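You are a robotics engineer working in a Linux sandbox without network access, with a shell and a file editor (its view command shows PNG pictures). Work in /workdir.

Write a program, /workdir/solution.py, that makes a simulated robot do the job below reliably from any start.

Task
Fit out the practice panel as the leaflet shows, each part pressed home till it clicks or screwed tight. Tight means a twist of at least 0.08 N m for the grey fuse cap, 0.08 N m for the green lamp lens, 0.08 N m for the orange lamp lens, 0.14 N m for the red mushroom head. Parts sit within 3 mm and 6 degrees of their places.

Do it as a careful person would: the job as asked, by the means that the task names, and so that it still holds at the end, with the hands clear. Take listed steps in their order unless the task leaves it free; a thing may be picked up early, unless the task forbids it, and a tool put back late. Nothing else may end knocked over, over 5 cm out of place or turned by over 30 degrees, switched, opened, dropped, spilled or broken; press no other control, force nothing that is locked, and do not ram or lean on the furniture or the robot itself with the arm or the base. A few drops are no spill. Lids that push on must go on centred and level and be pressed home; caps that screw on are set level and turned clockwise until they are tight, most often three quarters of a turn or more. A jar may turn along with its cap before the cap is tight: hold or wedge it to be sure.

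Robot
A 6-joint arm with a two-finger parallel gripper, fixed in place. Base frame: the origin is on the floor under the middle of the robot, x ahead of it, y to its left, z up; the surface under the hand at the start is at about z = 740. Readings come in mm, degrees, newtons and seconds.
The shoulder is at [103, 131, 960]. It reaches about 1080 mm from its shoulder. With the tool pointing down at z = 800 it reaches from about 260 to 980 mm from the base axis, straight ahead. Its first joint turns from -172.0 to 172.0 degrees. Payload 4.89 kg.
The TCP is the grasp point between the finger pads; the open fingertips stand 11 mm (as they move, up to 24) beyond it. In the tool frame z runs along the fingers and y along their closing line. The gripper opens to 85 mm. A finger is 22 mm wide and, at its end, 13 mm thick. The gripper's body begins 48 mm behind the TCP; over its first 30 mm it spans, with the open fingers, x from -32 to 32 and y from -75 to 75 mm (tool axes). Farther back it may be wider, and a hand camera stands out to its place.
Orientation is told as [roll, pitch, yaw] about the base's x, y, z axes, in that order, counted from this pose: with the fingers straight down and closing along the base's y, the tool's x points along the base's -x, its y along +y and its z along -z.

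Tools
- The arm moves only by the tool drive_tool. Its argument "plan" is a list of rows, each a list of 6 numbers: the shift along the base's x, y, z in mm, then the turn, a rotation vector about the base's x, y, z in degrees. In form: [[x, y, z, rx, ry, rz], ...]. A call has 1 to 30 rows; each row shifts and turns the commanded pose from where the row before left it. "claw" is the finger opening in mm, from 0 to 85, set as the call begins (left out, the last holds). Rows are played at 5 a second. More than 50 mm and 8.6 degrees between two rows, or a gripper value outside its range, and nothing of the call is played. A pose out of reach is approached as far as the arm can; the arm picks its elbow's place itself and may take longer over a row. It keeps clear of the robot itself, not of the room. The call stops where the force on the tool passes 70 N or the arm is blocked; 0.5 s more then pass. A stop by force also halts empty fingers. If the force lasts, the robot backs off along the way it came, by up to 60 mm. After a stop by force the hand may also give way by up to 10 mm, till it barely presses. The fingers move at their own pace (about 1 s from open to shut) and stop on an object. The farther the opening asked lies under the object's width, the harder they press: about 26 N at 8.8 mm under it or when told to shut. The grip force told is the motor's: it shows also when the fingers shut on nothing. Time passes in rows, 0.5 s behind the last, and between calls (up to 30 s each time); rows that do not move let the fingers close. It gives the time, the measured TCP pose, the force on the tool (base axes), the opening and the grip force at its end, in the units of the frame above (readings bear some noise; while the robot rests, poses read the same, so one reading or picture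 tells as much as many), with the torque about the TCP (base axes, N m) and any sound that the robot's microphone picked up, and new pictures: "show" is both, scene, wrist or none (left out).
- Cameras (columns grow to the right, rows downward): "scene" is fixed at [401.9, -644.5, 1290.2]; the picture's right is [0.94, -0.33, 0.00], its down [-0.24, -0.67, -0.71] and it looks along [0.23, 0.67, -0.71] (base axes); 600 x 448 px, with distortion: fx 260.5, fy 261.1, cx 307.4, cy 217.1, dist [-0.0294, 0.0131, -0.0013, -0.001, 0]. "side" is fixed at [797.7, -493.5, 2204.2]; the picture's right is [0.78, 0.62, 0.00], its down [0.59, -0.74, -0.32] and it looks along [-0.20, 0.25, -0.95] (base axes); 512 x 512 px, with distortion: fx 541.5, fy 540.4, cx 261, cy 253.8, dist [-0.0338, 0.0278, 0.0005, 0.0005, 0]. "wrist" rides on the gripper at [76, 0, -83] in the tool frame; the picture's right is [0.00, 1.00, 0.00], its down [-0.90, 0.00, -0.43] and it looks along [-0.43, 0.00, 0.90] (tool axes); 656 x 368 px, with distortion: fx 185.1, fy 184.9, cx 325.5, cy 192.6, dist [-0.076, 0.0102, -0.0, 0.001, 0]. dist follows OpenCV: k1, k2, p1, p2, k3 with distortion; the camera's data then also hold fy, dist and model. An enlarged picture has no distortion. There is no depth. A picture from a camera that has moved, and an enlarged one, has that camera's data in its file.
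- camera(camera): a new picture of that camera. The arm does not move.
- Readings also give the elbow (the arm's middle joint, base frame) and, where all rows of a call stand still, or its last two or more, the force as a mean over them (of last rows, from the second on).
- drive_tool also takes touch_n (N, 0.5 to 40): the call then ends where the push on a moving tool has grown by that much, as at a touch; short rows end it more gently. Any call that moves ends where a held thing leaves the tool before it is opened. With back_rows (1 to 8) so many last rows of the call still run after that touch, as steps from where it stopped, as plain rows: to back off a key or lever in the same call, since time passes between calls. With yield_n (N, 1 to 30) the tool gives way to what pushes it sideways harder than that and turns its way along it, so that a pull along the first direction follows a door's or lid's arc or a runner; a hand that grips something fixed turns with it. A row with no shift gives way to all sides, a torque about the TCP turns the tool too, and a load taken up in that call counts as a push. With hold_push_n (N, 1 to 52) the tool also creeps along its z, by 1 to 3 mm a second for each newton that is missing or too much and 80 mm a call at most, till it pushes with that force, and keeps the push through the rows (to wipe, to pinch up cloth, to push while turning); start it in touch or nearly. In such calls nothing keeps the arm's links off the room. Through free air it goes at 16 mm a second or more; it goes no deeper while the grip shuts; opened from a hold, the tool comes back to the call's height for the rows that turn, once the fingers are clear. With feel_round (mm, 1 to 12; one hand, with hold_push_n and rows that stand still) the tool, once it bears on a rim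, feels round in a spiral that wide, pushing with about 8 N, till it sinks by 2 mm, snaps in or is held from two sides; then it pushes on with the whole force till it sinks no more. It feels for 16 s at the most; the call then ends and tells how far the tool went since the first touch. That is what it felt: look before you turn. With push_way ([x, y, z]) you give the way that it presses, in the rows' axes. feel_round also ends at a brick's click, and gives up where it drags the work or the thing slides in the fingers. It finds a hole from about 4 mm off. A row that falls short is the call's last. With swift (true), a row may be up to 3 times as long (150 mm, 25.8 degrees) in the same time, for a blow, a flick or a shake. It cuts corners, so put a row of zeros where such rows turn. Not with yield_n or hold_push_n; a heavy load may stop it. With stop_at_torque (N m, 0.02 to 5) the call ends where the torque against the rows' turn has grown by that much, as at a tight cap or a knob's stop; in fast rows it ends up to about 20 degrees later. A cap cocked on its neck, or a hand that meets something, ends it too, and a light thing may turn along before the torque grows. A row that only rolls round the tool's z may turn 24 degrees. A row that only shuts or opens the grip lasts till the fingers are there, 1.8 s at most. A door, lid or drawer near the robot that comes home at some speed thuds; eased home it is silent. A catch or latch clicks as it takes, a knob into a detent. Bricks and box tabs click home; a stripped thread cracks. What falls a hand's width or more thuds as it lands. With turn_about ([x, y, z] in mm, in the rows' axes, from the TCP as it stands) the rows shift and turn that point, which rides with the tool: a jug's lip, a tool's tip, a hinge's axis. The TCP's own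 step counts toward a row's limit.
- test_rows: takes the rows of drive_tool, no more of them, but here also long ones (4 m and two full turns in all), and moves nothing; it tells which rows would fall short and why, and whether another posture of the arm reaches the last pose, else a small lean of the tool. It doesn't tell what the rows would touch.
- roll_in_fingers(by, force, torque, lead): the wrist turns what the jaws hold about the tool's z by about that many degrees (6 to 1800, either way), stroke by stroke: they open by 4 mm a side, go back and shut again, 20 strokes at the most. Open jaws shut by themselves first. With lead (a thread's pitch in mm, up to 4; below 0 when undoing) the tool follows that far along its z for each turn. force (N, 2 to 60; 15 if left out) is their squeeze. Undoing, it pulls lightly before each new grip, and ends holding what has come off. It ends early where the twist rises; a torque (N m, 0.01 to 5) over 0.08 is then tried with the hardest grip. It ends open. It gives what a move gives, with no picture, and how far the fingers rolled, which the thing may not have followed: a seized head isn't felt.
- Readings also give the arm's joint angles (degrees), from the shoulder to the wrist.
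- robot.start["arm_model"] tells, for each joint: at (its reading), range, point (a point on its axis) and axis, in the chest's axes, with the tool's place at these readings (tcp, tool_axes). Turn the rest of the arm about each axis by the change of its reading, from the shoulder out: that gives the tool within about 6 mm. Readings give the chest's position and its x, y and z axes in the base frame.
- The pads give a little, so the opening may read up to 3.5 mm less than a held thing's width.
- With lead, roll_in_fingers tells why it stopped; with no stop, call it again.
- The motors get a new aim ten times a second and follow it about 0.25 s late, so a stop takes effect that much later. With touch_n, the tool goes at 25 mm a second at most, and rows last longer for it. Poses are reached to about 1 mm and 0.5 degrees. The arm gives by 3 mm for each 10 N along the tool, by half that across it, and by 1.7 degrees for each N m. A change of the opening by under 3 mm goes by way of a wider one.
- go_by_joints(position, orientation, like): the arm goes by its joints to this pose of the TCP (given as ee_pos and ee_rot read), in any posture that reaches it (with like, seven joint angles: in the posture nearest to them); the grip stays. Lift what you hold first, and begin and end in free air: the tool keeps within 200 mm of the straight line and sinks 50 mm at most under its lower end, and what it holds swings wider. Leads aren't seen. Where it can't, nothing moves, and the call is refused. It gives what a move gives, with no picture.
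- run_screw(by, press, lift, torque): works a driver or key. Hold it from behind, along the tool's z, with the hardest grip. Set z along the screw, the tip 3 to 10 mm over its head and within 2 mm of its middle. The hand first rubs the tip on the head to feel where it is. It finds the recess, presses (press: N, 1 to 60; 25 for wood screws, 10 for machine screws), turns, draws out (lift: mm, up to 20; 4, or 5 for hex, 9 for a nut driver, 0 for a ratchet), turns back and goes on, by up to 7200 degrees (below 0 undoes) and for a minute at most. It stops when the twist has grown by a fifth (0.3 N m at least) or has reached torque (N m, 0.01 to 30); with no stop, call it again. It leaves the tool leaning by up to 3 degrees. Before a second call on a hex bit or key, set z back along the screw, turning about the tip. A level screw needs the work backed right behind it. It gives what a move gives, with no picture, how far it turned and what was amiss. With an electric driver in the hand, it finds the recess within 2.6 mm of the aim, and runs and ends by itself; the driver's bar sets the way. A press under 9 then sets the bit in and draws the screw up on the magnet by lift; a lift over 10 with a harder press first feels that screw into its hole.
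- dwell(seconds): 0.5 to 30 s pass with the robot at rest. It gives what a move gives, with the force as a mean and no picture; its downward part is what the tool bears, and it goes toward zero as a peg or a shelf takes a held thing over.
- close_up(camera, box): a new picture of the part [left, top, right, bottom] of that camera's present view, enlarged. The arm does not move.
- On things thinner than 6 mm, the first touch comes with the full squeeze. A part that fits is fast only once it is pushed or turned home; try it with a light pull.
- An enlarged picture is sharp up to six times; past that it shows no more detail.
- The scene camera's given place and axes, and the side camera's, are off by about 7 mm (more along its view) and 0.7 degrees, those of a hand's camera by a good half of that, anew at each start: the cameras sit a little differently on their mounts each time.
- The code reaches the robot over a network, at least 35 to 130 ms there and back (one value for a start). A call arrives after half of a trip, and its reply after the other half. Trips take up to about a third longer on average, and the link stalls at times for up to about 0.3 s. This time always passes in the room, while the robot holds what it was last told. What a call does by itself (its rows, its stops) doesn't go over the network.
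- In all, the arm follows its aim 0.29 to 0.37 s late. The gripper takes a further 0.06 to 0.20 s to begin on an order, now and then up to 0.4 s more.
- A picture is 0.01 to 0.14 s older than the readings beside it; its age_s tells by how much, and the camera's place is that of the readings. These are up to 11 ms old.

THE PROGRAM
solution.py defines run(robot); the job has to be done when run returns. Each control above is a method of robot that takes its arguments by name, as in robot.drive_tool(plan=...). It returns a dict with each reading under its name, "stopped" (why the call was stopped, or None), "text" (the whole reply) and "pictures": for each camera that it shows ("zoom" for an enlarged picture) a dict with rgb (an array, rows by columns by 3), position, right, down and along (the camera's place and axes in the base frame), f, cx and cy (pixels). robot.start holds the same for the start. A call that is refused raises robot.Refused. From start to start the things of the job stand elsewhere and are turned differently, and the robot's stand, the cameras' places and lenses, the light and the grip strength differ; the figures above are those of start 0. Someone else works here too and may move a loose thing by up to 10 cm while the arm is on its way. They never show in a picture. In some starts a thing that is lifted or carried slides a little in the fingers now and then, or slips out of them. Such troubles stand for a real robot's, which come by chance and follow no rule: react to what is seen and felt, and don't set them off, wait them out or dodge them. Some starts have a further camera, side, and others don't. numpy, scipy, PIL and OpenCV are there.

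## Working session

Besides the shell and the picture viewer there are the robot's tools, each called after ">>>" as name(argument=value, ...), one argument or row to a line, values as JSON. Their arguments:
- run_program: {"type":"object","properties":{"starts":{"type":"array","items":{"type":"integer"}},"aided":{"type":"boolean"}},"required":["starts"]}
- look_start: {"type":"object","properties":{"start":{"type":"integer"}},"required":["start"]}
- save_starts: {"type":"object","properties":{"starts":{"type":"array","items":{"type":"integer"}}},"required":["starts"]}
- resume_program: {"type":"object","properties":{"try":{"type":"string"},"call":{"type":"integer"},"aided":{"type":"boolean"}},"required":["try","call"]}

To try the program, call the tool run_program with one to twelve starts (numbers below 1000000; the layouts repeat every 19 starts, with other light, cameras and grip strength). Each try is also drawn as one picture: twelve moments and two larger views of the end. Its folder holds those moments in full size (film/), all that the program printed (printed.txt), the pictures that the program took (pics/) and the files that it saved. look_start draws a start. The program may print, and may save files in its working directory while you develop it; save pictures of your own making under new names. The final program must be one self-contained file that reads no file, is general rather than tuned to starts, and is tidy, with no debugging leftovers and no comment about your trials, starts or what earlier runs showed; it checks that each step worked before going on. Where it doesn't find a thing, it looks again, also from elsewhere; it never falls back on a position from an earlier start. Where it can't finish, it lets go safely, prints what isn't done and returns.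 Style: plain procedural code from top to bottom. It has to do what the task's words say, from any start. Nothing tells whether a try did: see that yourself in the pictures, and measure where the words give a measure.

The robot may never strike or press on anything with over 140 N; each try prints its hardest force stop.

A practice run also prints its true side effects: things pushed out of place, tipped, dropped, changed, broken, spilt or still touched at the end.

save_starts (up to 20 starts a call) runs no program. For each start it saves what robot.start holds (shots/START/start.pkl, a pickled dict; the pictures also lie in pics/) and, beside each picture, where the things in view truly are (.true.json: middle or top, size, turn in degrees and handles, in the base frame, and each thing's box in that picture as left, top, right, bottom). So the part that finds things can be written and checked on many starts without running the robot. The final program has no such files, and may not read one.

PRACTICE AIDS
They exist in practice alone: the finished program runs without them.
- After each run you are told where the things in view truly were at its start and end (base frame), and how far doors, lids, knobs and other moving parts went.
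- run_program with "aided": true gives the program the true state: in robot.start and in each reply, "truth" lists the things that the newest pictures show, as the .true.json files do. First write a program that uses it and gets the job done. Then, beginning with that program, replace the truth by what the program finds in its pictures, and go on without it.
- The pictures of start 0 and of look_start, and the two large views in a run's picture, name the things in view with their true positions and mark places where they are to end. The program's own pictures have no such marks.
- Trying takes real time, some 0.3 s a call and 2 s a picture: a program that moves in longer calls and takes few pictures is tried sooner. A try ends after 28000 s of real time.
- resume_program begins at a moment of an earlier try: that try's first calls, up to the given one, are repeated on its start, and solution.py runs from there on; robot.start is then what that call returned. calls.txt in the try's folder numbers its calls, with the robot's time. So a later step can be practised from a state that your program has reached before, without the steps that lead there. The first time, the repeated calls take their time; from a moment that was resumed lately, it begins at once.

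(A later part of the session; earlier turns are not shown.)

```bash
cd /workdir; cat src/6_finding.py
```

```text
# ---------------------------------------------------------------- finding the parts

WORK_RADIUS = 760.0


def resting(kind, side):
    """The part's pose when it lies on this side, its middle over the origin."""
    model = MODELS[kind]
    up = -np.array(side, float)
    pose = inverse(frame(model["middle"], np.array([1.0, 0, 0]) if abs(up[0]) < 0.5 else UP, up))
    return shift(z=-apply(pose, model["corners"])[:, 2].min()) @ pose


def headings(kind, side, step):
    """The turns about the vertical that need trying, so close that no corner moves more than step mm."""
    period = 360
    if abs(side[2]) == 1:
        period = 360 / PARTS[kind]["turns"] if PARTS[kind]["turns"] else 1
    radius = np.linalg.norm(apply(resting(kind, side), MODELS[kind]["corners"])[:, :2], axis=1).max()
    return np.linspace(0, period, math.ceil(math.radians(period) * radius / step), endpoint=False)


def middle_of(thing):
    return apply(thing["pose"], MODELS[thing["kind"]]["middle"])


def inside_area(world, places, margin):
    """Which of the places are so far inside the stretch of bench that the things lay on."""
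    return (places @ world["area"][:, :2].T + world["area"][:, 2]).max(-1) < -margin


def ground_under(world, point):
    """The height of the bench, the tray or the panel's face under the point."""
    for thing in world["things"]:
        if thing["kind"] in ("panel", "tray") and thing["pose"] is not None:
            box = SHAPES[thing["kind"]][0][1]
            if (abs(apply(inverse(thing["pose"]), point) - box.mean(0))[:2] < np.ptp(box, axis=0)[:2] / 2).all():
                return world["bench"] + box[:, 2].max()
    return world["bench"]


def spots_for(world, kind, views, known, grounds):
    """Places on the bench, or on the things named as grounds, where patches of the part's colour show."""
    colour, least = PARTS[kind]["colour"], PARTS[kind]["patch"]
    spots, rise = [], min(MODELS[kind]["middle"][2] * 1.3, 35)
    heights = [0] + [SHAPES[name][0][1][:, 2].max() for name in grounds]
    taken, centre = [thing for thing in known if thing["kind"] not in grounds], world["panel"]["pose"][:3, 3]
    for view in views:
        near_bench = cv2.blur(colour_map(view, "bench"), (2 * least + 70,) * 2) > 0.06
        explained = covered(view, known, colour, 2) | covered(view, taken, rim=2)
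        for middle, height in itertools.product(patches(view, colour, least, explained), heights):
            spot = point_at(view, middle, world["bench"] + height + rise) - rise * UP
            on_bench = near_bench[int(middle[1]), int(middle[0])] and length(spot - centre) < WORK_RADIUS
            if abs(ground_under(world, spot) - spot[2]) < 1 and (height or on_bench):
                if all(length(spot - other) > 6 + length(MODELS[kind]["size"]) / 10 for other in spots):
                    spots.append(spot)

    return [spot for spot in spots if shows_colour(views, spot + rise * UP, colour, 4 + least // 3)]


def showing(views, point, margin, most):
    """The views that have the point well inside, those with the most room round it first."""
    def room(view):
        return min(*pixel(view, point), *(view["rgb"].shape[1::-1] - pixel(view, point))) * view["grain"]

    return sorted((view for view in views if room(view) > margin), key=room, reverse=True)[:most]


def shows_colour(views, point, colour, reach):
    """Whether at least half of the views that see the point have this colour within so many pixels of it."""
    votes = []
    for view in showing(views, point, 4, 4):
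        u, v = pixel(view, point).round().astype(int)
        window = colour_map(view, colour)[max(v - reach, 0):v + reach, max(u - reach, 0):u + reach]
        votes.append((window > 0.5).mean() > 0.15)
    return np.mean(votes or 0) >= 0.5


def rating(kind, pose, views, known):
    """How well a pose explains coarse views, from 0 to 1: by its edges, its colours and the colour round it."""
    thing, colour, scores = {"kind": kind, "pose": pose}, PARTS[kind]["colour"], []
    for view, edges in zip(views, fit_quality(kind, pose, views, known)):
        ring = covered(view, [thing], rim=4) & ~covered(view, [thing], rim=1.3)
        spill = ((colour_map(view, colour) > 0.55) & ring & ~covered(view, known, colour, 2)).sum() / max(ring.sum(), 1)
        scores.append(math.sqrt(edges * agreement(kind, pose, view, np.zeros((1, 3)))[0, 1]) * (1 - spill))
    return float(np.mean(scores))


def sunk_into(kind, pose, known):
    """Whether a part at this pose would be deep in one of the known things."""
    model = MODELS[kind]
    core = apply(pose, model["middle"] + 0.55 * (model["corners"] - model["middle"]))
    core = np.vstack([core, core.mean(0)])
    for thing in known:
        other, points = MODELS[thing["kind"]], apply(inverse(thing["pose"]), core)
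        gaps = np.linalg.norm(other["spheres"][:, :3] - points[-1], axis=1) - other["spheres"][:, 3]
        for i in np.flatnonzero(gaps < length(model["size"]) / 2):
            if ((points @ other["planes"][i][:, :3].T + other["planes"][i][:, 3]).max(1) < -1).any():
                return True
    return False


def refuted(world, kind, pose):
    """Whether taking a part of this kind to lie like this has come to nothing too often."""
    middle = middle_of({"kind": kind, "pose": pose})
    return sum(thing["doubt"] for thing in world["doubted"] if thing["kind"] == kind
               and length(middle_of(thing) - middle) < 4 and angle_between(thing["pose"][:3, 2], pose[:3, 2]) < 15) > 1


def views_of(kind, spot, views, known):
    """Up to three views in which nothing known hides a part at this spot."""
    middle = spot + MODELS[kind]["middle"]
    return [view for view in showing(views, middle, 8, 6) if not hidden_by(known, middle[None], view)[0]][:3]


def lying_near(kind, side, spot, views, grain):
    """The two best (score, pose) for the part lying on this side near the spot."""
    rest = resting(kind, side)
    poses = [shift(*spot) @ turn("z", yaw) @ rest for yaw in headings(kind, side, 3.5 * grain)]
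    span = 9 + length(MODELS[kind]["size"]) / 5
    return search(kind, poses, [coarse(view, grain) for view in views], span, 2 * grain)[:2]


def match_at(world, kind, spot, views, known):
    """The best (rating, pose) for the part near a spot, on whichever side it lies."""
    grain = 0.9 if length(MODELS[kind]["size"]) < 70 else 1.6
    rough, fine = [coarse(view, grain) for view in views], [coarse(view, 0.6) for view in views]
    found = []
    for side in PARTS[kind]["rests"]:
        favour = (1.0 if side == DOWN else 0.95) * (1.0 if len(views) > 1 else 0.85)
        found += [(score * favour, favour, pose) for score, pose in lying_near(kind, side, spot, views, grain)]
    found = [entry for entry in found if not sunk_into(kind, entry[2], known) and not refuted(world, kind, entry[2])]
    found.sort(key=lambda entry: -entry[0])
    best = (0.0, None)
    for score, favour, pose in found[:4]:
        if score > max(0.33, 0.88 * found[0][0]):
            pose = shift(z=ground_under(world, apply(pose, MODELS[kind]["middle"])) - spot[2]) @ pose
            pose = refine(kind, refine(kind, pose, rough, LEVEL, (3,)), fine, LEVEL, (3, 2), known)
            best = max(best, (favour * rating(kind, pose, fine, known), pose), key=lambda entry: entry[0])
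    return best


def every_way_up(kind):
    """Poses of the part, its middle at the origin, that are spread evenly over all the ways it can be turned."""
    step, turns = 22.5, PARTS[kind]["turns"]
    return [turn("z", heading) @ turn("y", slant) @ turn("z", spin) @ shift(*-MODELS[kind]["middle"])
            for slant in np.arange(0, 181, step) for spin in np.arange(0, 360 / turns if turns else 1, step)
            for heading in np.arange(0, 359, step / max(math.sin(math.radians(slant)), 0.01))]


def match_leaning(world, kind, spot, views, known):
    """The best (rating, pose) for the part with its middle near a spot, however it leans on other things."""
    size, middle = min(length(MODELS[kind]["size"]), 110), MODELS[kind]["middle"]
    groups = [[shift(*spot) @ pose] for pose in every_way_up(kind)]
    for grain, steps, keep, wobble in ((size / 36, 5, 32, 9), (size / 54, 2, 12, 4), (size / 72, 1, 6, 0)):
        rough, span = [coarse(view, grain) for view in views], 2 * grain * steps
        found = sorted((search(kind, group, rough, span, 2 * grain, span)[0] for group in groups), key=lambda f: -f[0])
        free = (pose for _, pose in found if not sunk_into(kind, pose, known) and not refuted(world, kind, pose))
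        best = list(itertools.islice(free, keep))
        groups = [[pose @ shift(*middle) @ nudge((0, 0, 0, *change)) @ shift(*-middle)
                   for change in itertools.product((-wobble, 0, wobble), repeat=3)] for pose in best]
    rough, fine = [coarse(view, 0.9) for view in views], [coarse(view, 0.6) for view in views]
    best = [refine(kind, refine(kind, pose, rough, ANY_WAY, (3,), known), fine, ANY_WAY, (3, 2), known) for pose in best]
    fits = [(0.92 * rating(kind, pose, fine, known), pose) for pose in best]
    return max(fits, key=lambda entry: entry[0], default=(0.0, None))


def odd_spots(world, kind, views):
    """Up to six places over the bench where the views agree on unexplained colours of the part, the likeliest first."""
    model, known, points = MODELS[kind], placed_things(world), obstacles(world)[1:, :2]
    ranges = [np.arange(low - 30, high + 30, 6) for low, high in zip(points.min(0), points.max(0))]
    grid = np.stack(np.meshgrid(*ranges, world["bench"] + np.arange(10, 110, 6)), -1).reshape(-1, 3)
    grid = grid[inside_area(world, grid[:, :2], -30)]
    colours = [name for name in set(model["colours"]) if np.mean(model["colours"] == name) > 0.08]
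    total, count, spots = np.full(len(grid), -0.7), np.zeros(len(grid)), []
    for view in (coarse(view, 0.9) for view in views):
        odd = np.max([colour_map(view, name) * ~covered(view, known, name, 1.5) for name in colours], axis=0)
        odd = cv2.GaussianBlur(odd, (0, 0), model["size"].min() / 3 / view["grain"])
        inside = in_picture(view, pixel(view, grid))
        u, v = pixel(view, grid[inside]).round().astype(int).T
        total[inside] += np.log(odd[v, u] + 0.03)
        count += inside
    votes = np.exp(total / count.clip(1)) * (count > 1)
    while len(spots) < 6 and votes.max() > 0.2:
        spots.append(grid[votes.argmax()])
        votes[np.linalg.norm(grid - spots[-1], axis=1) < min(length(model["size"]) / 2, 60)] = 0
    return spots


def find_parts(world, views, wanted, grounds=("tray",)):
    """Gives each wanted thing that the views show its pose: big things first, sure matches before unsure ones."""
    matches = []

    def missing(kind):
        return [thing for thing in wanted if thing["kind"] == kind and thing["pose"] is None]

    def accept(least):
        for score, kind, pose in sorted(matches, key=lambda match: -match[0]):
            if score > least and missing(kind) and not sunk_into(kind, pose, placed_things(world)):
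                missing(kind)[0]["pose"] = pose

    for kind in filter(missing, PARTS):
        known = placed_things(world)
        spots = spots_for(world, kind, [coarse(view, 0.9) for view in views], known, grounds)
        seen = [(spot, views_of(kind, spot, views, known)) for spot in spots]
        seen = [(spot, its_views) for spot, its_views in seen if its_views]
        for spot, its_views in sorted(seen, key=lambda entry: -lying_near(kind, DOWN, *entry, 1.6)[0][0]):
            if missing(kind):
                score, pose = match_at(world, kind, spot, its_views, placed_things(world))
                matches.append((score, kind, pose))
                accept(0.6)
    accept(0.45)


def find_leaflet(world, views):
    """The leaflet's pose, looked for behind the panel."""
    panel, rough = world["panel"]["pose"], [coarse(view, 2.5) for view in views]
    poses = [panel @ shift(x, y) @ turn("z", yaw)
             for x in range(160, 340, 40) for y in range(-160, 170, 40) for yaw in range(-24, 25, 2)]
    score, pose = search("leaflet", poses, rough, 20, 4)[0]
    return refine("leaflet", pose, rough, LEVEL, (4, 2)) if score > 0.45 else None


def look_round(world, point, distance, width, turned=0):
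    """Pictures of the point from three sides."""
    toward = heading_of(world["shoulder"] - point) + turned
    sides = [side_of(toward + aside, 30) for aside in (-100, 0, 100)]
    return [view for side in sides for view in look(world, point, side, distance, width)]


def loose_parts(world):
    kinds = {step[0] for step in STEPS}
    return [thing for thing in world["things"] if thing["kind"] in kinds and not thing["fitted"]]


def take_stock(world, views):
    """Forgets the places of the loose parts that the views show to be gone, and finds those that are lost."""
    for thing in loose_parts(world):
        if thing["pose"] is not None:
            others = placed_things(world, thing)
            seen = views_of(thing["kind"], middle_of(thing) - MODELS[thing["kind"]]["middle"], views, others)
            if len(seen) > 1 and measure(world, thing, [coarse(view, 0.6) for view in seen], LEVEL)[0] < 0.35:
                thing.update(last_seen=middle_of(thing), pose=None)
    find_parts(world, views, [thing for thing in loose_parts(world) if thing["pose"] is None], ("tray", "panel"))


def look_closely(world, thing, spot):
    """Gives the part the pose in which close views show it near the spot, or None if they show that it isn't there."""
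    kind, known, size = thing["kind"], placed_things(world, thing), length(MODELS[thing["kind"]]["size"])
    views = look_round(world, spot, 200 + size / 2, 110 + size)
    views = [view for view in views if not hidden_by(known, spot[None], view)[0]]
    if len(views) > 1:
        fits = [match_at(world, kind, np.r_[spot[:2], ground_under(world, spot)], views, known)]
        if np.linalg.norm(obstacles(world, thing) - spot, axis=1).min() < size / 2 + 5:
            fits.append(match_leaning(world, kind, spot, views, known))
        score, pose = max(fits, key=lambda entry: entry[0])
        thing["pose"] = pose if score > 0.42 else None


def seek(world, thing, views, checked):
    """Looks closely wherever the views hint at the part, leaving out the places that have been checked."""
    take_stock(world, views)
    if thing["pose"] is not None:
        look_closely(world, thing, middle_of(thing))
    for spot in odd_spots(world, thing["kind"], views) if thing["pose"] is None else ():
        if thing["pose"] is None and all(length(spot - other) > 15 for other in checked):
            checked.append(spot)
            look_closely(world, thing, spot)


def search_for(world, thing):
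    """Looks for a part round where it was last seen, then all over the bench, each time from other sides."""
    checked = []
    while thing["pose"] is None and thing["searches"]:
        again = thing["searches"] % 2
        if thing["last_seen"] is not None:
            spot = np.r_[thing["last_seen"][:2], world["bench"] + 20]
            seek(world, thing, look_round(world, spot, 340, 480, 50 * again), checked)
        if thing["pose"] is None:
            thing["searches"] -= 1
            seek(world, thing, survey_views(world, 14 + 24 * again), checked)


def measure(world, thing, views, freedom):
    """Fits the part's pose to close views, also trying it shifted and end for end, as (quality, pose)."""
    kind, others = thing["kind"], placed_things(world, thing)
    rough, middling, fine = ([coarse(view, grain) for view in views] for grain in (0.9, 0.45, 0.22))
    turned = [thing["pose"] @ turn("z", yaw) for yaw in ((0, 180) if PARTS[kind]["turns"] == 1 else (0,))]
    fits = []
    for pose in turned + [pose for _, pose in search(kind, turned, rough, 12, 1)]:
        for its_views, reaches in ((rough, (3,)), (middling, (3,)), (fine, (3, 2))):
            pose = refine(kind, pose, its_views, freedom, reaches, others)
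        quality = (rating(kind, pose, middling, others) + np.mean(fit_quality(kind, pose, middling, others))) / 2
        fits.append((quality, pose))
    return max(fits, key=lambda entry: entry[0])
```

```bash
cd /workdir; cat src/9_run.py; cat dev/dropper2.py; cat dev/dropper3.py
```

```text
# ---------------------------------------------------------------- the job

def locate_panel(world):
    """Finds the panel and calibrates the camera on it, starting afresh if the pictures don't agree."""
    mount = world["mount"]
    for height in (480, 420, 520):
        world["things"], world["mount"] = [], mount
        pose = find_panel(world, height)
        if pose is not None:
            world["panel"] = add_thing(world, "panel", pose)
            world["leaflet"] = add_thing(world, "leaflet", pose @ shift(200))
            if sum(quality > 0.5 for quality in calibrate(world, calibration_views(world))) >= 4:
                return
    raise RuntimeError("the panel is nowhere to be seen")


def locate_leaflet(world):
    """Finds the leaflet's stand; till then the hand keeps out of the room right behind the panel."""
    panel = world["panel"]["pose"]
    for aside in (180, 140, 220):
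        side = side_of(heading_of(panel[:3, 0]) + aside, 25)
        views = look(world, apply(panel, (270, 0, 80)), side, 430, 900, -panel[:3, 0])
        pose = find_leaflet(world, views) if views else None
        if pose is not None:
            world["leaflet"]["pose"] = pose
            return


def locate_parts(world):
    """Finds the tray and the parts, and takes the stretch that they lie on as the area to put things down in."""
    wanted = [add_thing(world, kind, None) for kind in ["tray"] + [step[0] for step in STEPS]]
    find_parts(world, survey_views(world, 28), wanted)
    world["area"] = ConvexHull(obstacles(world)[1:, :2]).equations


def bring_to_hand(world, thing):
    """Moves a part that can't be fitted from where it lies to a free spot, or else a neighbour that is in the way."""
    gaps = [(length(middle_of(other) - middle_of(thing)), other)
            for other in loose_parts(world) if other["pose"] is not None]
    for gap, other in sorted(gaps, key=lambda entry: entry[0]):
        other["pose"] = squared(other)
        grasp = plan_shift(world, other) if gap < 110 else None
        if grasp:
            pick_up(world, other, grasp)
            set_down(world, grasp["rest"])
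            return
    lose_track(world, thing, 0.4, "the hand can't get hold of it")


def nearest_part(world, kind, seat):
    """The loose part of this kind that is nearest to the seat, after looking for any that is lost; or None."""
    loose = [thing for thing in loose_parts(world) if thing["kind"] == kind]
    for thing in loose:
        search_for(world, thing)
    found = [thing for thing in loose if thing["pose"] is not None]
    return min(found, key=lambda thing: length((thing["pose"] - seat)[:3, 3]), default=None)


def try_to_fit(world, thing, seat):
    """Fits the part, or gets it nearer to that; tells whether it is fitted."""
    thing["pose"] = squared(thing)
    grasp = plan_direct(world, thing, seat)
    if grasp is None:
        bring_to_hand(world, thing)
        return False
    pick_up(world, thing, grasp)
    fit_held_part(world, seat)
    return True


def get_clear(world):
    """After trouble: puts down what the hand holds, on a free spot or else right below, and draws the hand back."""
    held = world["held"]
    if held:
        kind, pose = held["thing"]["kind"], hand_pose(world) @ held["grip"]
        try:
            glide(world, shift(z=STEP_BACK) @ hand_pose(world))
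            set_down(world, resting(kind, min(PARTS[kind]["rests"], key=lambda side: pose[2, :3] @ side)))
            return
        except RuntimeError as trouble:
            print(f"{kind}: {trouble}")
    if world["held"]:
        world["held"], held["thing"]["last_seen"] = None, hand_pose(world)[:3, 3]
        glide(world, shift(z=world["bench"] - hand_pose(world)[2, 3]) @ hand_pose(world), step=4, touch_n=3)
        drive(world, [STILL] * 2, claw=held["width"] + 12)
    hand = hand_pose(world)
    if reachable(world, hand) and free_air(world, hand, moving_boxes(world), obstacles(world)).min() < 20:
        withdraw(world)


def do_step(world, kind, seat):
    """Tells whether a part of this kind could be fitted in this seat."""
    for _ in range(12):
        try:
            thing = nearest_part(world, kind, seat)
            if thing is None:
                print(f"{kind}: it is nowhere to be seen")
                return False
            if try_to_fit(world, thing, seat):
                return True
        except RuntimeError as trouble:
            print(f"{kind}: {trouble}")
            get_clear(world)
    return False


def run(robot):
    start, lens = robot.start, robot.start["pictures"]["wrist"]
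    world = {"robot": robot, "reading": start, "lens": lens, "bench": 740.0, "opening": 85.0,
             "things": [], "doubted": [], "tried": [], "held": None, "latched": False,
             "shoulder": np.add(start["chest position"], start["arm_model"]["point"][0])}
    home, done = hand_pose(world), []
    world["mount"] = inverse(home) @ frame(lens["position"], np.array(lens["right"]), np.array(lens["along"]))
    try:
        locate_panel(world)
        locate_leaflet(world)
        locate_parts(world)
        for kind, place, needs in STEPS:
            done.append((needs is None or done[needs]) and do_step(world, kind, world["panel"]["pose"] @ shift(*place)))
        travel(world, home)
    except RuntimeError as trouble:
        print(f"Stopped: {trouble}")
    left = [step[0] for step, fitted in itertools.zip_longest(STEPS, done) if not fitted]
    print("Not done: " + ", ".join(left) if left else "All parts are fitted.")

# ======== drop stress test (practice only)
_rng = np.random.default_rng()
_WORD = {'relay': 'relay', 'duct cover': 'duct', 'fuse': 'white fuse', 'fuse cap': 'cap', 'mushroom head': 'mush'}
def _truth(w, kind):
    T = w['robot'].camera(camera='scene').get('truth', []) + w['robot'].camera(camera='wrist').get('truth', [])
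    return [t for t in T if _WORD.get(kind, kind.replace('lens', 'lamp')) in t['name']]
@_around
def _fit_held_part(f, w, seat):
    held = w['held']; thing = held['thing']; kind = thing['kind']
    if thing.get('dropped') or _rng.random() > (0.4 if 'module' in kind or kind == 'relay' else 1):
        return f(w, seat)
    thing['dropped'] = True
    hand = hand_pose(w); boxes, points = moving_boxes(w), obstacles(w)
    for _ in range(60):
        a = _rng.uniform(0, 6.3); tilt = _rng.uniform(15, 50) * (0.3 if kind == 'duct cover' else 1)
        goal = moved(hand, np.r_[0, 0, _rng.uniform(-40, 0), tilt * np.cos(a), tilt * np.sin(a), 0])
        if reachable(w, goal) and clearance(w, goal, boxes, points) > 10 and height_over_bench(w, goal, boxes).min() > 20:
            glide(w, goal); break
    w['held'] = None
    drive(w, [STILL] * 6, claw=min(85, held['width'] + 20))
    thing.update(pose=None, last_seen=hand_pose(w)[:3, 3])
    drive(w, [STILL] * 6, claw=0)
    c = sorted(_truth(w, kind), key=lambda t: length((t['centre'] - thing['last_seen'])[:2]))[:1]
    LOG('DROP', kind, thing['last_seen'], [(t['centre'], t['tilt'], t['yaw']) for t in c])
    DBG.setdefault('drops', []).append((kind, len(DBG['searches']), c))
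    raise RuntimeError('DROPPED')

# ======== drop data collection (practice only)
_rng = np.random.default_rng()
_WORD = {'relay': 'relay', 'duct cover': 'duct', 'fuse': 'white fuse', 'fuse cap': 'cap', 'mushroom head': 'mush'}
@_around
def _fit_held_part(f, w, seat):
    held = w['held']; thing = held['thing']; kind = thing['kind']
    if 'module' in kind and _rng.random() < 0.5:
        return f(w, seat)
    tray = next(t for t in w['things'] if t['kind'] == 'tray')
    on_tray = tray['pose'] is not None and _rng.random() < 0.4 and 'module' not in kind and kind != 'duct cover'
    for _ in range(200):
        p = apply(tray['pose'], (_rng.uniform(-50, 50), _rng.uniform(-65, 65), 0)) if on_tray else apply(w['panel']['pose'], (_rng.uniform(-80, 80), _rng.uniform(-180, 180), 0))
        tool = rolled_pose(w, p + UP * (30 if on_tray else 60), -UP, _rng.uniform(-120, 120))
        tool = stand_off(w, tool, UP, moving_boxes(w), obstacles(w))
        if reachable(w, tool) and all(length((p - middle_of(t))[:2]) > 55 for t in w['things'] if t.get('dropped') and t['pose'] is not None): break
    travel(w, tool)
    w['held'] = None
    drive(w, [STILL] * 6, claw=min(85, held['width'] + 20))
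    last = hand_pose(w)[:3, 3]
    withdraw(w)
    views = look_round(w, np.r_[last[:2], w['bench'] + 20], 340, 480)
    T = w['robot'].camera(camera='wrist')['truth']
    c = sorted([t for t in T if _WORD.get(kind, kind.replace('lens', 'lamp')) in t['name']], key=lambda t: length((t['centre'] - last)[:2]))
    if not c or length((c[0]['centre'] - last)[:2]) > 80:
        T = T + w['robot'].camera(camera='scene')['truth']
        c = sorted([t for t in T if _WORD.get(kind, kind.replace('lens', 'lamp')) in t['name']], key=lambda t: length((t['centre'] - last)[:2]))
    DBG.setdefault('drops', []).append(dict(kind=kind, last=last, views=_slim(views), truth=T, things=[dict(t) for t in w['things']], index=[t is thing for t in w['things']].index(True)))
    t = c[0] if c else {'centre': last - 60 * UP}
    LOG('DROP', kind, last, t)
    thing.update(pose=shift(*(t['centre'] - MODELS[kind]['middle'])), fitted=True, dropped=True)
```

```bash
cd /workdir; cat src/7_gripping.py; cat src/8_fitting.py
```

```text
# ---------------------------------------------------------------- choosing a grasp
# A grasp holds the tool's pose in the part's axes ("tool"), the part's pose in the shut hand ("grip"), the width that
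# the fingers meet ("span") and close on ("width"), their opening before, and for a part to be put down its "rest".

def spins(kind):
    """The turns about a part's axis at which the fingers can close on it, as (turn, width, rank)."""
    part = PARTS[kind]
    return [(spin + more, width, rank) for rank, (spin, width) in enumerate(part["widths"].items())
            for more in range(0, 360, 180 if part["turns"] else 15)]


def over_ground(world, tool, boxes):
    """Whether the fingers just clear the bench and the rest of the hand does so well."""
    heights = height_over_bench(world, tool, boxes)
    return heights[0] > 0.7 and heights[1:].min() > 5


def failures_at(world, tool):
    """How often a grasp has just failed with the fingers at this pose, either way round."""
    return sum(length((tool - earlier)[:3, 3]) < 2.5 and abs(tool[:3, :3].T @ earlier[:3, :3]).trace() > 2.98
               for earlier in world["tried"])


def room_to_grip(world, tool, width, points):
    """The best opening to come in with at this pose, or None, and a mark of up to 7 for the room that it leaves."""
    opening, most, ways = None, 1.5, (-tool[:3, 2], unit(UP - tool[:3, 2]))
    if reachable(world, tool):
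        for play in (6.0, 3.5):
            boxes = hand_boxes(width + 2 * play, width)
            room = min(clearance(world, tool, boxes, points), play + 2) - 2 * failures_at(world, tool)
            if room > most and over_ground(world, tool, boxes) and can_back_off(world, tool, ways, boxes, points):
                opening, most = width + 2 * play, room
    return opening, most - 8 / most


def best_seat(world, kind, seat, tool, width, points):
    """Of the seat's turns that are all the same to this part, the one with most room, as (room, pose)."""
    boxes = hand_boxes(width + 8, width)
    poses = [seat @ turn("z", yaw) for yaw in range(0, 360, 360 // (PARTS[kind]["turns"] or 24))]
    options = [(min(clearance(world, pose @ tool, boxes, points), 6) - abs(roll_of(world, pose @ tool)) / 1000, pose)
               for pose in poses if reachable(world, pose @ tool)]
    return max(options, key=lambda option: option[0], default=(-100, None))


def upright(pose):
    return angle_between(pose[:3, 2], UP) < 20


def plan_direct(world, thing, seat):
    """The best grasp along the part's axis with which it can also be fitted; None if there is none."""
    kind, points, options = thing["kind"], obstacles(world, thing), []
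    for (spin, width, rank), (place, tips) in itertools.product(spins(kind), enumerate(PARTS[kind]["tips"])):
        tool = turn("z", spin) @ shift(z=tips + fingertip(width)) @ turn("y", 180)
        opening, room = room_to_grip(world, thing["pose"] @ tool, width, points)
        if opening and upright(thing["pose"]):
            cost = 3 * rank + 2 * place - room + abs(roll_of(world, thing["pose"] @ tool)) / 200
            options.append((cost, dict(tool=tool, grip=inverse(tool), span=width, width=width, opening=opening)))
    for _, grasp in sorted(options, key=lambda option: option[0]):
        if best_seat(world, kind, seat, grasp["tool"], grasp["width"], points)[0] > 0.5:
            return grasp
    return None


def free_spots(world, thing):
    """Places in easy reach where nothing stands, the roomy and near ones first."""
    points = obstacles(world, thing)[::3, :2]
    spots = []
    for x, y in itertools.product(range(-200, 1000, 25), range(-800, 1000, 25)):
        spot = np.array([x, y, world["bench"]])
        if 380 < length((spot - world["shoulder"])[:2]) < 830 and inside_area(world, spot[:2], 10):
            room = np.linalg.norm(points - spot[:2], axis=1).min()
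            if room > 35:
                spots.append((length(spot - world["panel"]["pose"][:3, 3]) / 25 - min(room, 100), spot))
    return [spot for _, spot in sorted(spots, key=lambda entry: entry[0])]


def plan_set_down(world, thing, rest, grip, width):
    """A free spot's pose where the part, so gripped, can be put on this rest and later be righted; or None."""
    points, boxes, tool = obstacles(world, thing), laden_boxes(thing["kind"], grip, width + 12), inverse(grip)
    for wanted, spot in itertools.product((20, 6), free_spots(world, thing)[:60:3]):
        options = []
        for yaw in range(0, 360, 20):
            pose = shift(*spot) @ turn("z", yaw) @ rest
            hand = pose @ tool
            ends = apply(pose, MODELS[thing["kind"]]["corners"])
            if inside_area(world, ends[:, :2], -20).all() and reachable(world, hand):
                outward = (hand[:3, 2] - pose[:3, 2]) @ unit((spot - world["shoulder"]) * (1, 1, 0))
                options.append((abs(roll_of(world, hand)) / 180 - outward, pose))
        roomy = (pose for _, pose in sorted(options, key=lambda option: option[0])
                 if clearance(world, pose @ tool, boxes, points) > wanted
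                 and can_back_off(world, pose @ tool, (UP, -(pose @ tool)[:3, 2]), boxes, points))
        for pose in itertools.islice(roomy, 4):
            if upright(pose) or shift_grasps(world, thing, pose, DOWN if pose[2, 2] > -0.3 else ON_END, 0):
                return pose
    return None


def slanted_tools(world, kind, base, width, poses):
    """The tool's poses near base that clear the ground at each of the part's poses, as (hold, pose), firmest first."""
    bites = itertools.product((12, 9, 6, 4, 2.5), (0, 3, -3, 6, -6, 8.5, -8.5))
    tools = [(min(bite, 11 - abs(aside)), base @ shift(aside, 0, bite - fingertip(width))) for bite, aside in bites]
    boxes = hand_boxes(width + 12, width)
    return [(hold, tool) for hold, tool in sorted(tools, key=lambda entry: -entry[0])
            if all(over_ground(world, pose @ tool, boxes) for pose in poses)]


def shift_grasps(world, thing, pose, side, skew):
    """The grasps, as (cost, grasp), that take the part at this pose so much askew and can put it on this side."""
    kind, points, options = thing["kind"], obstacles(world, thing), []
    part, middle = PARTS[kind], apply(pose, MODELS[kind]["middle"])
    askew = inverse(pose) @ shift(*middle) @ turn("z", skew) @ shift(*-middle) @ pose
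    leans, places = range(-180, 180, 10), part.get("along", (0,))
    waist = part["waist"] if pose[2, 2] > -0.7 else MODELS[kind]["middle"][2]
    for (spin, width, rank), lean, along in itertools.product(spins(kind), leans, places):
        rest = resting(kind, apply(turn("z", spin), side))
        base = shift(0, along, waist) @ turn("z", spin) @ turn("y", 180 + lean)
        slants = [angle_between((lie @ base)[:3, 2], -UP) for lie in (pose, rest)]
        if max(slants) < 68 and not (skew and np.ptp(slants) > 10):
            span = np.ptp(apply(inverse(askew @ base), MODELS[kind]["corners"])[:, 1]) if skew else width
            for hold, tool in slanted_tools(world, kind, base, width, [pose, shift(z=world["bench"]) @ rest])[::2]:
                opening, room = room_to_grip(world, pose @ askew @ tool, span, points)
                if opening:
                    grasp = dict(tool=askew @ tool, grip=inverse(tool), span=span, width=width, opening=opening,
                                 rest=rest)
                    options.append((max(slants) / 8 + abs(along) / 25 + rank - room - hold, grasp))
                if room > 2:
                    break
    return options


def plan_shift(world, thing):
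    """A grasp with which a part can be stood on a free spot, or else laid there ready for that; or None."""
    sides = (DOWN, ON_END, UPSIDE_DOWN)[:1 + sum(angle_between(thing["pose"][:3, 2], UP) > tilt for tilt in (20, 135))]
    skews = (0,) if "along" in PARTS[thing["kind"]] else (0, 14, -14, 26, -26)
    for skew, side in itertools.product(skews, sides):
        grasps = shift_grasps(world, thing, thing["pose"], side, skew)
        for _, grasp in sorted(grasps, key=lambda option: option[0])[:6]:
            if plan_set_down(world, thing, grasp["rest"], grasp["grip"], grasp["width"]) is not None:
                return grasp
    return None


def squared(thing):
    """The part's pose without a tilt that is too small to measure; a round part's is spun till its y is level."""
    pose = thing["pose"]
    if not PARTS[thing["kind"]]["turns"]:
        pose = frame(pose[:3, 3], np.array([1.0, 0, 0]) if abs(pose[2, 2]) > 0.99 else -UP, pose[:3, 2])
    if angle_between(pose[:3, 2], UP) < 3:
        pose = shift(*middle_of(thing)) @ frame((0, 0, 0), pose[:3, 0], UP) @ shift(*-MODELS[thing["kind"]]["middle"])
    return pose


# ---------------------------------------------------------------- picking up and putting down

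def lose_track(world, thing, quality, why):
    """Forgets where a part was seen, doubting it the more the worse it was seen, and gives up the present try."""
    world["doubted"].append(dict(thing, doubt=1 - quality))
    thing.update(last_seen=middle_of(thing), pose=None)
    raise RuntimeError(why)


def pick_up(world, thing, grasp):
    """Comes over the part, measures it once more, grips it and lifts it."""
    kind, before = thing["kind"], thing["pose"]
    tool = before @ grasp["tool"]
    world["tried"].append(tool)
    hover = stand_off(world, tool, -tool[:3, 2], hand_boxes(grasp["opening"]), obstacles(world))
    travel(world, hover, claw=grasp["opening"])
    freedom = LEVEL if PARTS[kind]["turns"] or abs(before[2, 2]) < 0.99 else LEVEL[:2]
    quality, pose = measure(world, thing, [close_look(world, kind, before)], freedom)
    if quality < 0.49:
        lose_track(world, thing, quality, "it isn't where it was seen")
    thing["pose"], tool = pose, pose @ grasp["tool"]
    if length(difference(before, pose)) > 8:
        raise RuntimeError("it lies otherwise than it seemed to")
    glide(world, tool @ shift(z=-length((hover - tool)[:3, 3])))
    if glide(world, tool, touch_n=6) and length((hand_pose(world) - tool)[:3, 3]) > 2.5:
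        lose_track(world, thing, quality, "the fingers met something on their way down")
    settle(world, tool)
    reading = drive(world, [STILL] * 2, claw=0)
    if not grasp["width"] - 4 < reading["gripper_width"] < grasp["span"] + 2.5:
        drive(world, [STILL] * 2, claw=grasp["opening"])
        lose_track(world, thing, quality, "the fingers didn't close on it as they should")
    grip = centred(kind, inverse(hand_pose(world)) @ pose, grasp["grip"])
    world["held"] = {"thing": thing, "grip": grip, "width": grasp["width"], "planned": grasp["grip"]}
    world["tried"], thing["pose"] = [], None
    lifted = stand_off(world, hand_pose(world), unit(UP - tool[:3, 2]), moving_boxes(world), obstacles(world))
    glide(world, lifted, step=25)


def centred(kind, grip, planned):
    """Where a part sits in the hand once the closing fingers have squared and centred it."""
    result = moved(planned, np.array([0, 0, 0, 0, difference(planned, grip)[4], 0]))
    middle = MODELS[kind]["middle"]
    return shift(*(apply(grip, middle) - apply(result, middle)) * (1, 0, 1)) @ result


def best_fit(kind, guesses, view, freedom, screens):
    """The best (quality, pose) that the likeliest of the guesses can be refined to."""
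    rough, fine = [coarse(view, 0.6)], [coarse(view, 0.3)]
    guesses = sorted(guesses, key=lambda guess: -fit_quality(kind, guess, rough, screens)[0])
    poses = [refine(kind, guess, rough, freedom, (3,), screens) for guess in guesses[:3]]
    poses = [refine(kind, pose, fine, freedom, (3, 2), screens) for pose in poses]
    return max(((fit_quality(kind, pose, fine, screens)[0], pose) for pose in poses), key=lambda entry: entry[0])


def check_grip(world):
    """Measures how far the held part has slid up or down in the fingers; tells whether it still sits square in them."""
    held, hand, screens = world["held"], hand_pose(world), [world["panel"]]
    kind, pose = held["thing"]["kind"], hand @ held["grip"]
    view = close_look(world, kind, pose)
    slides = [shift(z=z) @ pose for z in (0, *np.arange(-15, 15.1, 1.5))]
    quality, slid = best_fit(kind, slides, view, ANY_WAY[[2]], screens)
    as_gripped = fit_quality(kind, pose, [coarse(view, 0.3)], screens)[0]
    if quality > max(as_gripped + 0.04, 0.5):
        held["grip"] = inverse(hand) @ slid
    turns = [hand @ shift(x) @ turn("y", tilt) @ inverse(hand) @ slide
             for slide in slides[1::2] for x in (-4, 0, 4) for tilt in range(-24, 25, 8)]
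    freedom = np.array([np.r_[hand[:3, 0], 0, 0, 0], np.r_[hand[:3, 2], 0, 0, 0], np.r_[0, 0, 0, hand[:3, 1]]])
    free_quality, turned = best_fit(kind, turns, view, freedom, screens)
    corners = MODELS[kind]["corners"]
    apart = np.linalg.norm(pixel(view, apply(turned, corners)) - pixel(view, apply(slid, corners)), axis=1)
    if free_quality < max(quality, as_gripped, 0.4) + 0.16 or apart.mean() * view["grain"] < 1.3:
        return True
    held["grip"] = inverse(hand) @ turned
    return False


def withdraw(world):
    hand = hand_pose(world)
    glide(world, stand_off(world, hand, -hand[:3, 2], hand_boxes(world["opening"]), obstacles(world)))


def release(world, pose, opening):
    """Lets the held part go where it is, at this pose, and draws the hand back."""
    held = world["held"]
    world["held"], held["thing"]["pose"] = None, pose
    drive(world, [STILL] * 2, claw=opening)
    withdraw(world)


def set_down(world, rest):
    """Puts the held part down on a free spot, on this rest."""
    held = world["held"]
    pose = plan_set_down(world, held["thing"], rest, held["grip"], held["width"])
    if pose is None:
        raise RuntimeError("there is no room to put it down")
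    travel(world, stand_off(world, pose @ inverse(held["grip"]), UP, moving_boxes(world), obstacles(world)))
    check_grip(world)
    tool = pose @ inverse(held["grip"])
    glide(world, shift(z=16) @ tool)
    glide(world, shift(z=-10) @ tool, step=1.5, touch_n=2)
    release(world, shift(*(hand_pose(world) - tool)[:2, 3]) @ pose, world["reading"]["gripper_width"] + 12)


# ---------------------------------------------------------------- fitting

def push_in(world, seat):
    """Brings the held part to its seat's mouth and pushes it in, feeling round if it catches."""
    held, world["latched"] = world["held"], False
    part = PARTS[held["thing"]["kind"]]
    for afresh, feel in ((True, {"yield_n": 2}), (False, {"feel_round": 2.5}), (True, {"feel_round": 4})):
        mouth = shift(z=part["depth"] + 2.5) @ seat @ inverse(held["grip"])
        if afresh and not glide(world, mouth, touch_n=8):
            settle(world, mouth)
        drive(world, [STILL] * (8 + part["depth"] // 2), hold_push_n=part["push"], **feel)
        if not world["latched"] and not check_grip(world):
            break
        height = (hand_pose(world) @ held["grip"] - seat)[2, 3]
        if world["latched"] or height < part.get("travel", 0) + part.get("slack", 2):
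            return
    raise RuntimeError("it won't go into its seat")


def press_home(world, thing):
    """Presses on the part with the shut fingers, harder each time; tells whether it clicked or is down in its seat."""
    top = MODELS[thing["kind"]]["size"][2] + fingertip(10)
    drive(world, [STILL] * 2, claw=0)
    heights = {}
    for force, along in itertools.product((36, 46), PARTS[thing["kind"]].get("along", (0,))):
        tool = frame(apply(thing["pose"], (0, along, top)), hand_pose(world)[:3, 0], -UP)
        glide(world, shift(z=(hand_pose(world) - tool)[2, 3]) @ tool)
        glide(world, shift(z=5) @ tool, touch_n=8)
        drive(world, [STILL] * 14, hold_push_n=force)
        heights[along] = (hand_pose(world) - tool)[2, 3]
        withdraw(world)
        if world["latched"] or heights[along] > 2.5:
            break
    return world["latched"] or all(-4 < height < 1.3 for height in heights.values())


def stroke_range(world, tool, width, points):
    """The first and last roll of the longest turn, 150 degrees at most, that the open hand can make at this pose."""
    boxes, best, first = hand_boxes(width + 9, width), (0, 0), None
    for roll in range(-150, 151, 10):
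        if clearance(world, rolled_pose(world, tool[:3, 3], -UP, roll), boxes, points) < 2.5:
            first = None
        else:
            first = roll if first is None else max(first, roll - 150)
            best = max(best, (first, roll), key=lambda r: (r[1] - r[0], -abs(r[0] + r[1])))
    return best


def screw_tight(world, seat, rolls):
    """Turns the held cap down its thread stroke by stroke; tells whether it came tight at the thread's end."""
    held = world["held"]
    part, place = PARTS[held["thing"]["kind"]], (seat @ inverse(held["planned"]))[:3, 3]
    world["held"], held["thing"]["pose"] = None, seat
    whole, turned, stops = 360 * part["travel"] / part["lead"], 0.0, 0
    if length((held["grip"] - held["planned"])[:3, 3]) > 2:
        drive(world, [STILL] * 2, claw=held["width"] + 8)
    while turned < 2 * whole and stops < 3:
        if world["opening"]:
            start = rolled_pose(world, place + UP * part["travel"] * max(0, 1 - turned / whole), -UP, rolls[0])
            follow(world, stretch(world, hand_pose(world), start))
        reply = call(world, "roll_in_fingers", by=rolls[1] - rolls[0], torque=part["torque"], lead=part["lead"])
        world.update(reading=reply, opening=reply["gripper_width"])
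        turned += reply["fingers rolled"]
        if reply["stopped"]:
            stops += 1
            if "torque asked for" in reply["stopped"] and turned > 0.8 * whole:
                return True
    return False


def sits_right(world, thing, seat):
    """Whether a picture shows the part in its seat."""
    kind, others = thing["kind"], placed_things(world, thing)
    view = close_look(world, kind, seat)
    freedom = np.vstack([ANY_WAY[2], np.r_[view["hand"][:3, 1], 0, 0, 0]])
    quality, pose = best_fit(kind, [seat], view, freedom, others)
    return quality > 0.4 and length((pose - seat)[:3, 3]) < 3


def find_at_seat(world, thing):
    """Measures from three sides a part that was let go at its seat and isn't home."""
    kind, seat, fits = thing["kind"], thing["pose"], []
    views = look_round(world, middle_of(thing), 210, 100 + length(MODELS[kind]["size"]))
    for z in range(0, PARTS[kind]["depth"] + 6, 3):
        thing["pose"] = shift(z=z) @ seat
        fits.append(measure(world, thing, views, ANY_WAY) if views else (0, seat))
    quality, thing["pose"] = max(fits, key=lambda entry: entry[0])
    if quality < 0.46:
        lose_track(world, thing, quality, "it isn't in its seat")


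def fit_held_part(world, seat):
    """Carries the held part to its seat and presses or screws it home."""
    held = world["held"]
    thing, width, points = held["thing"], held["width"], obstacles(world)
    part = PARTS[thing["kind"]]
    room, seat = best_seat(world, thing["kind"], seat, inverse(held["planned"]), width, points)
    if room < 0:
        raise RuntimeError("there is no room for the hand at its seat")
    if "lead" in part:
        rolls = stroke_range(world, seat @ inverse(held["planned"]), width, points)
        seat = frame(seat[:3, 3], (rolled_pose(world, seat[:3, 3], -UP, rolls[0]) @ held["planned"])[:3, 0], UP)
    near = shift(z=part["depth"] - 15) @ seat @ inverse(held["grip"])
    travel(world, stand_off(world, near, UP, moving_boxes(world), points))
    if not check_grip(world):
        raise RuntimeError("it has turned in the fingers")
    push_in(world, seat)
    if "lead" in part:
        home = screw_tight(world, seat, rolls)
        withdraw(world)
    else:
        release(world, seat, width + 8)
        if thing["kind"] == "fuse":
            home = sits_right(world, thing, seat)
        else:
            home = world["latched"] or press_home(world, thing)
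    if not home:
        find_at_seat(world, thing)
        raise RuntimeError("it isn't home")
    thing["fitted"] = True
```

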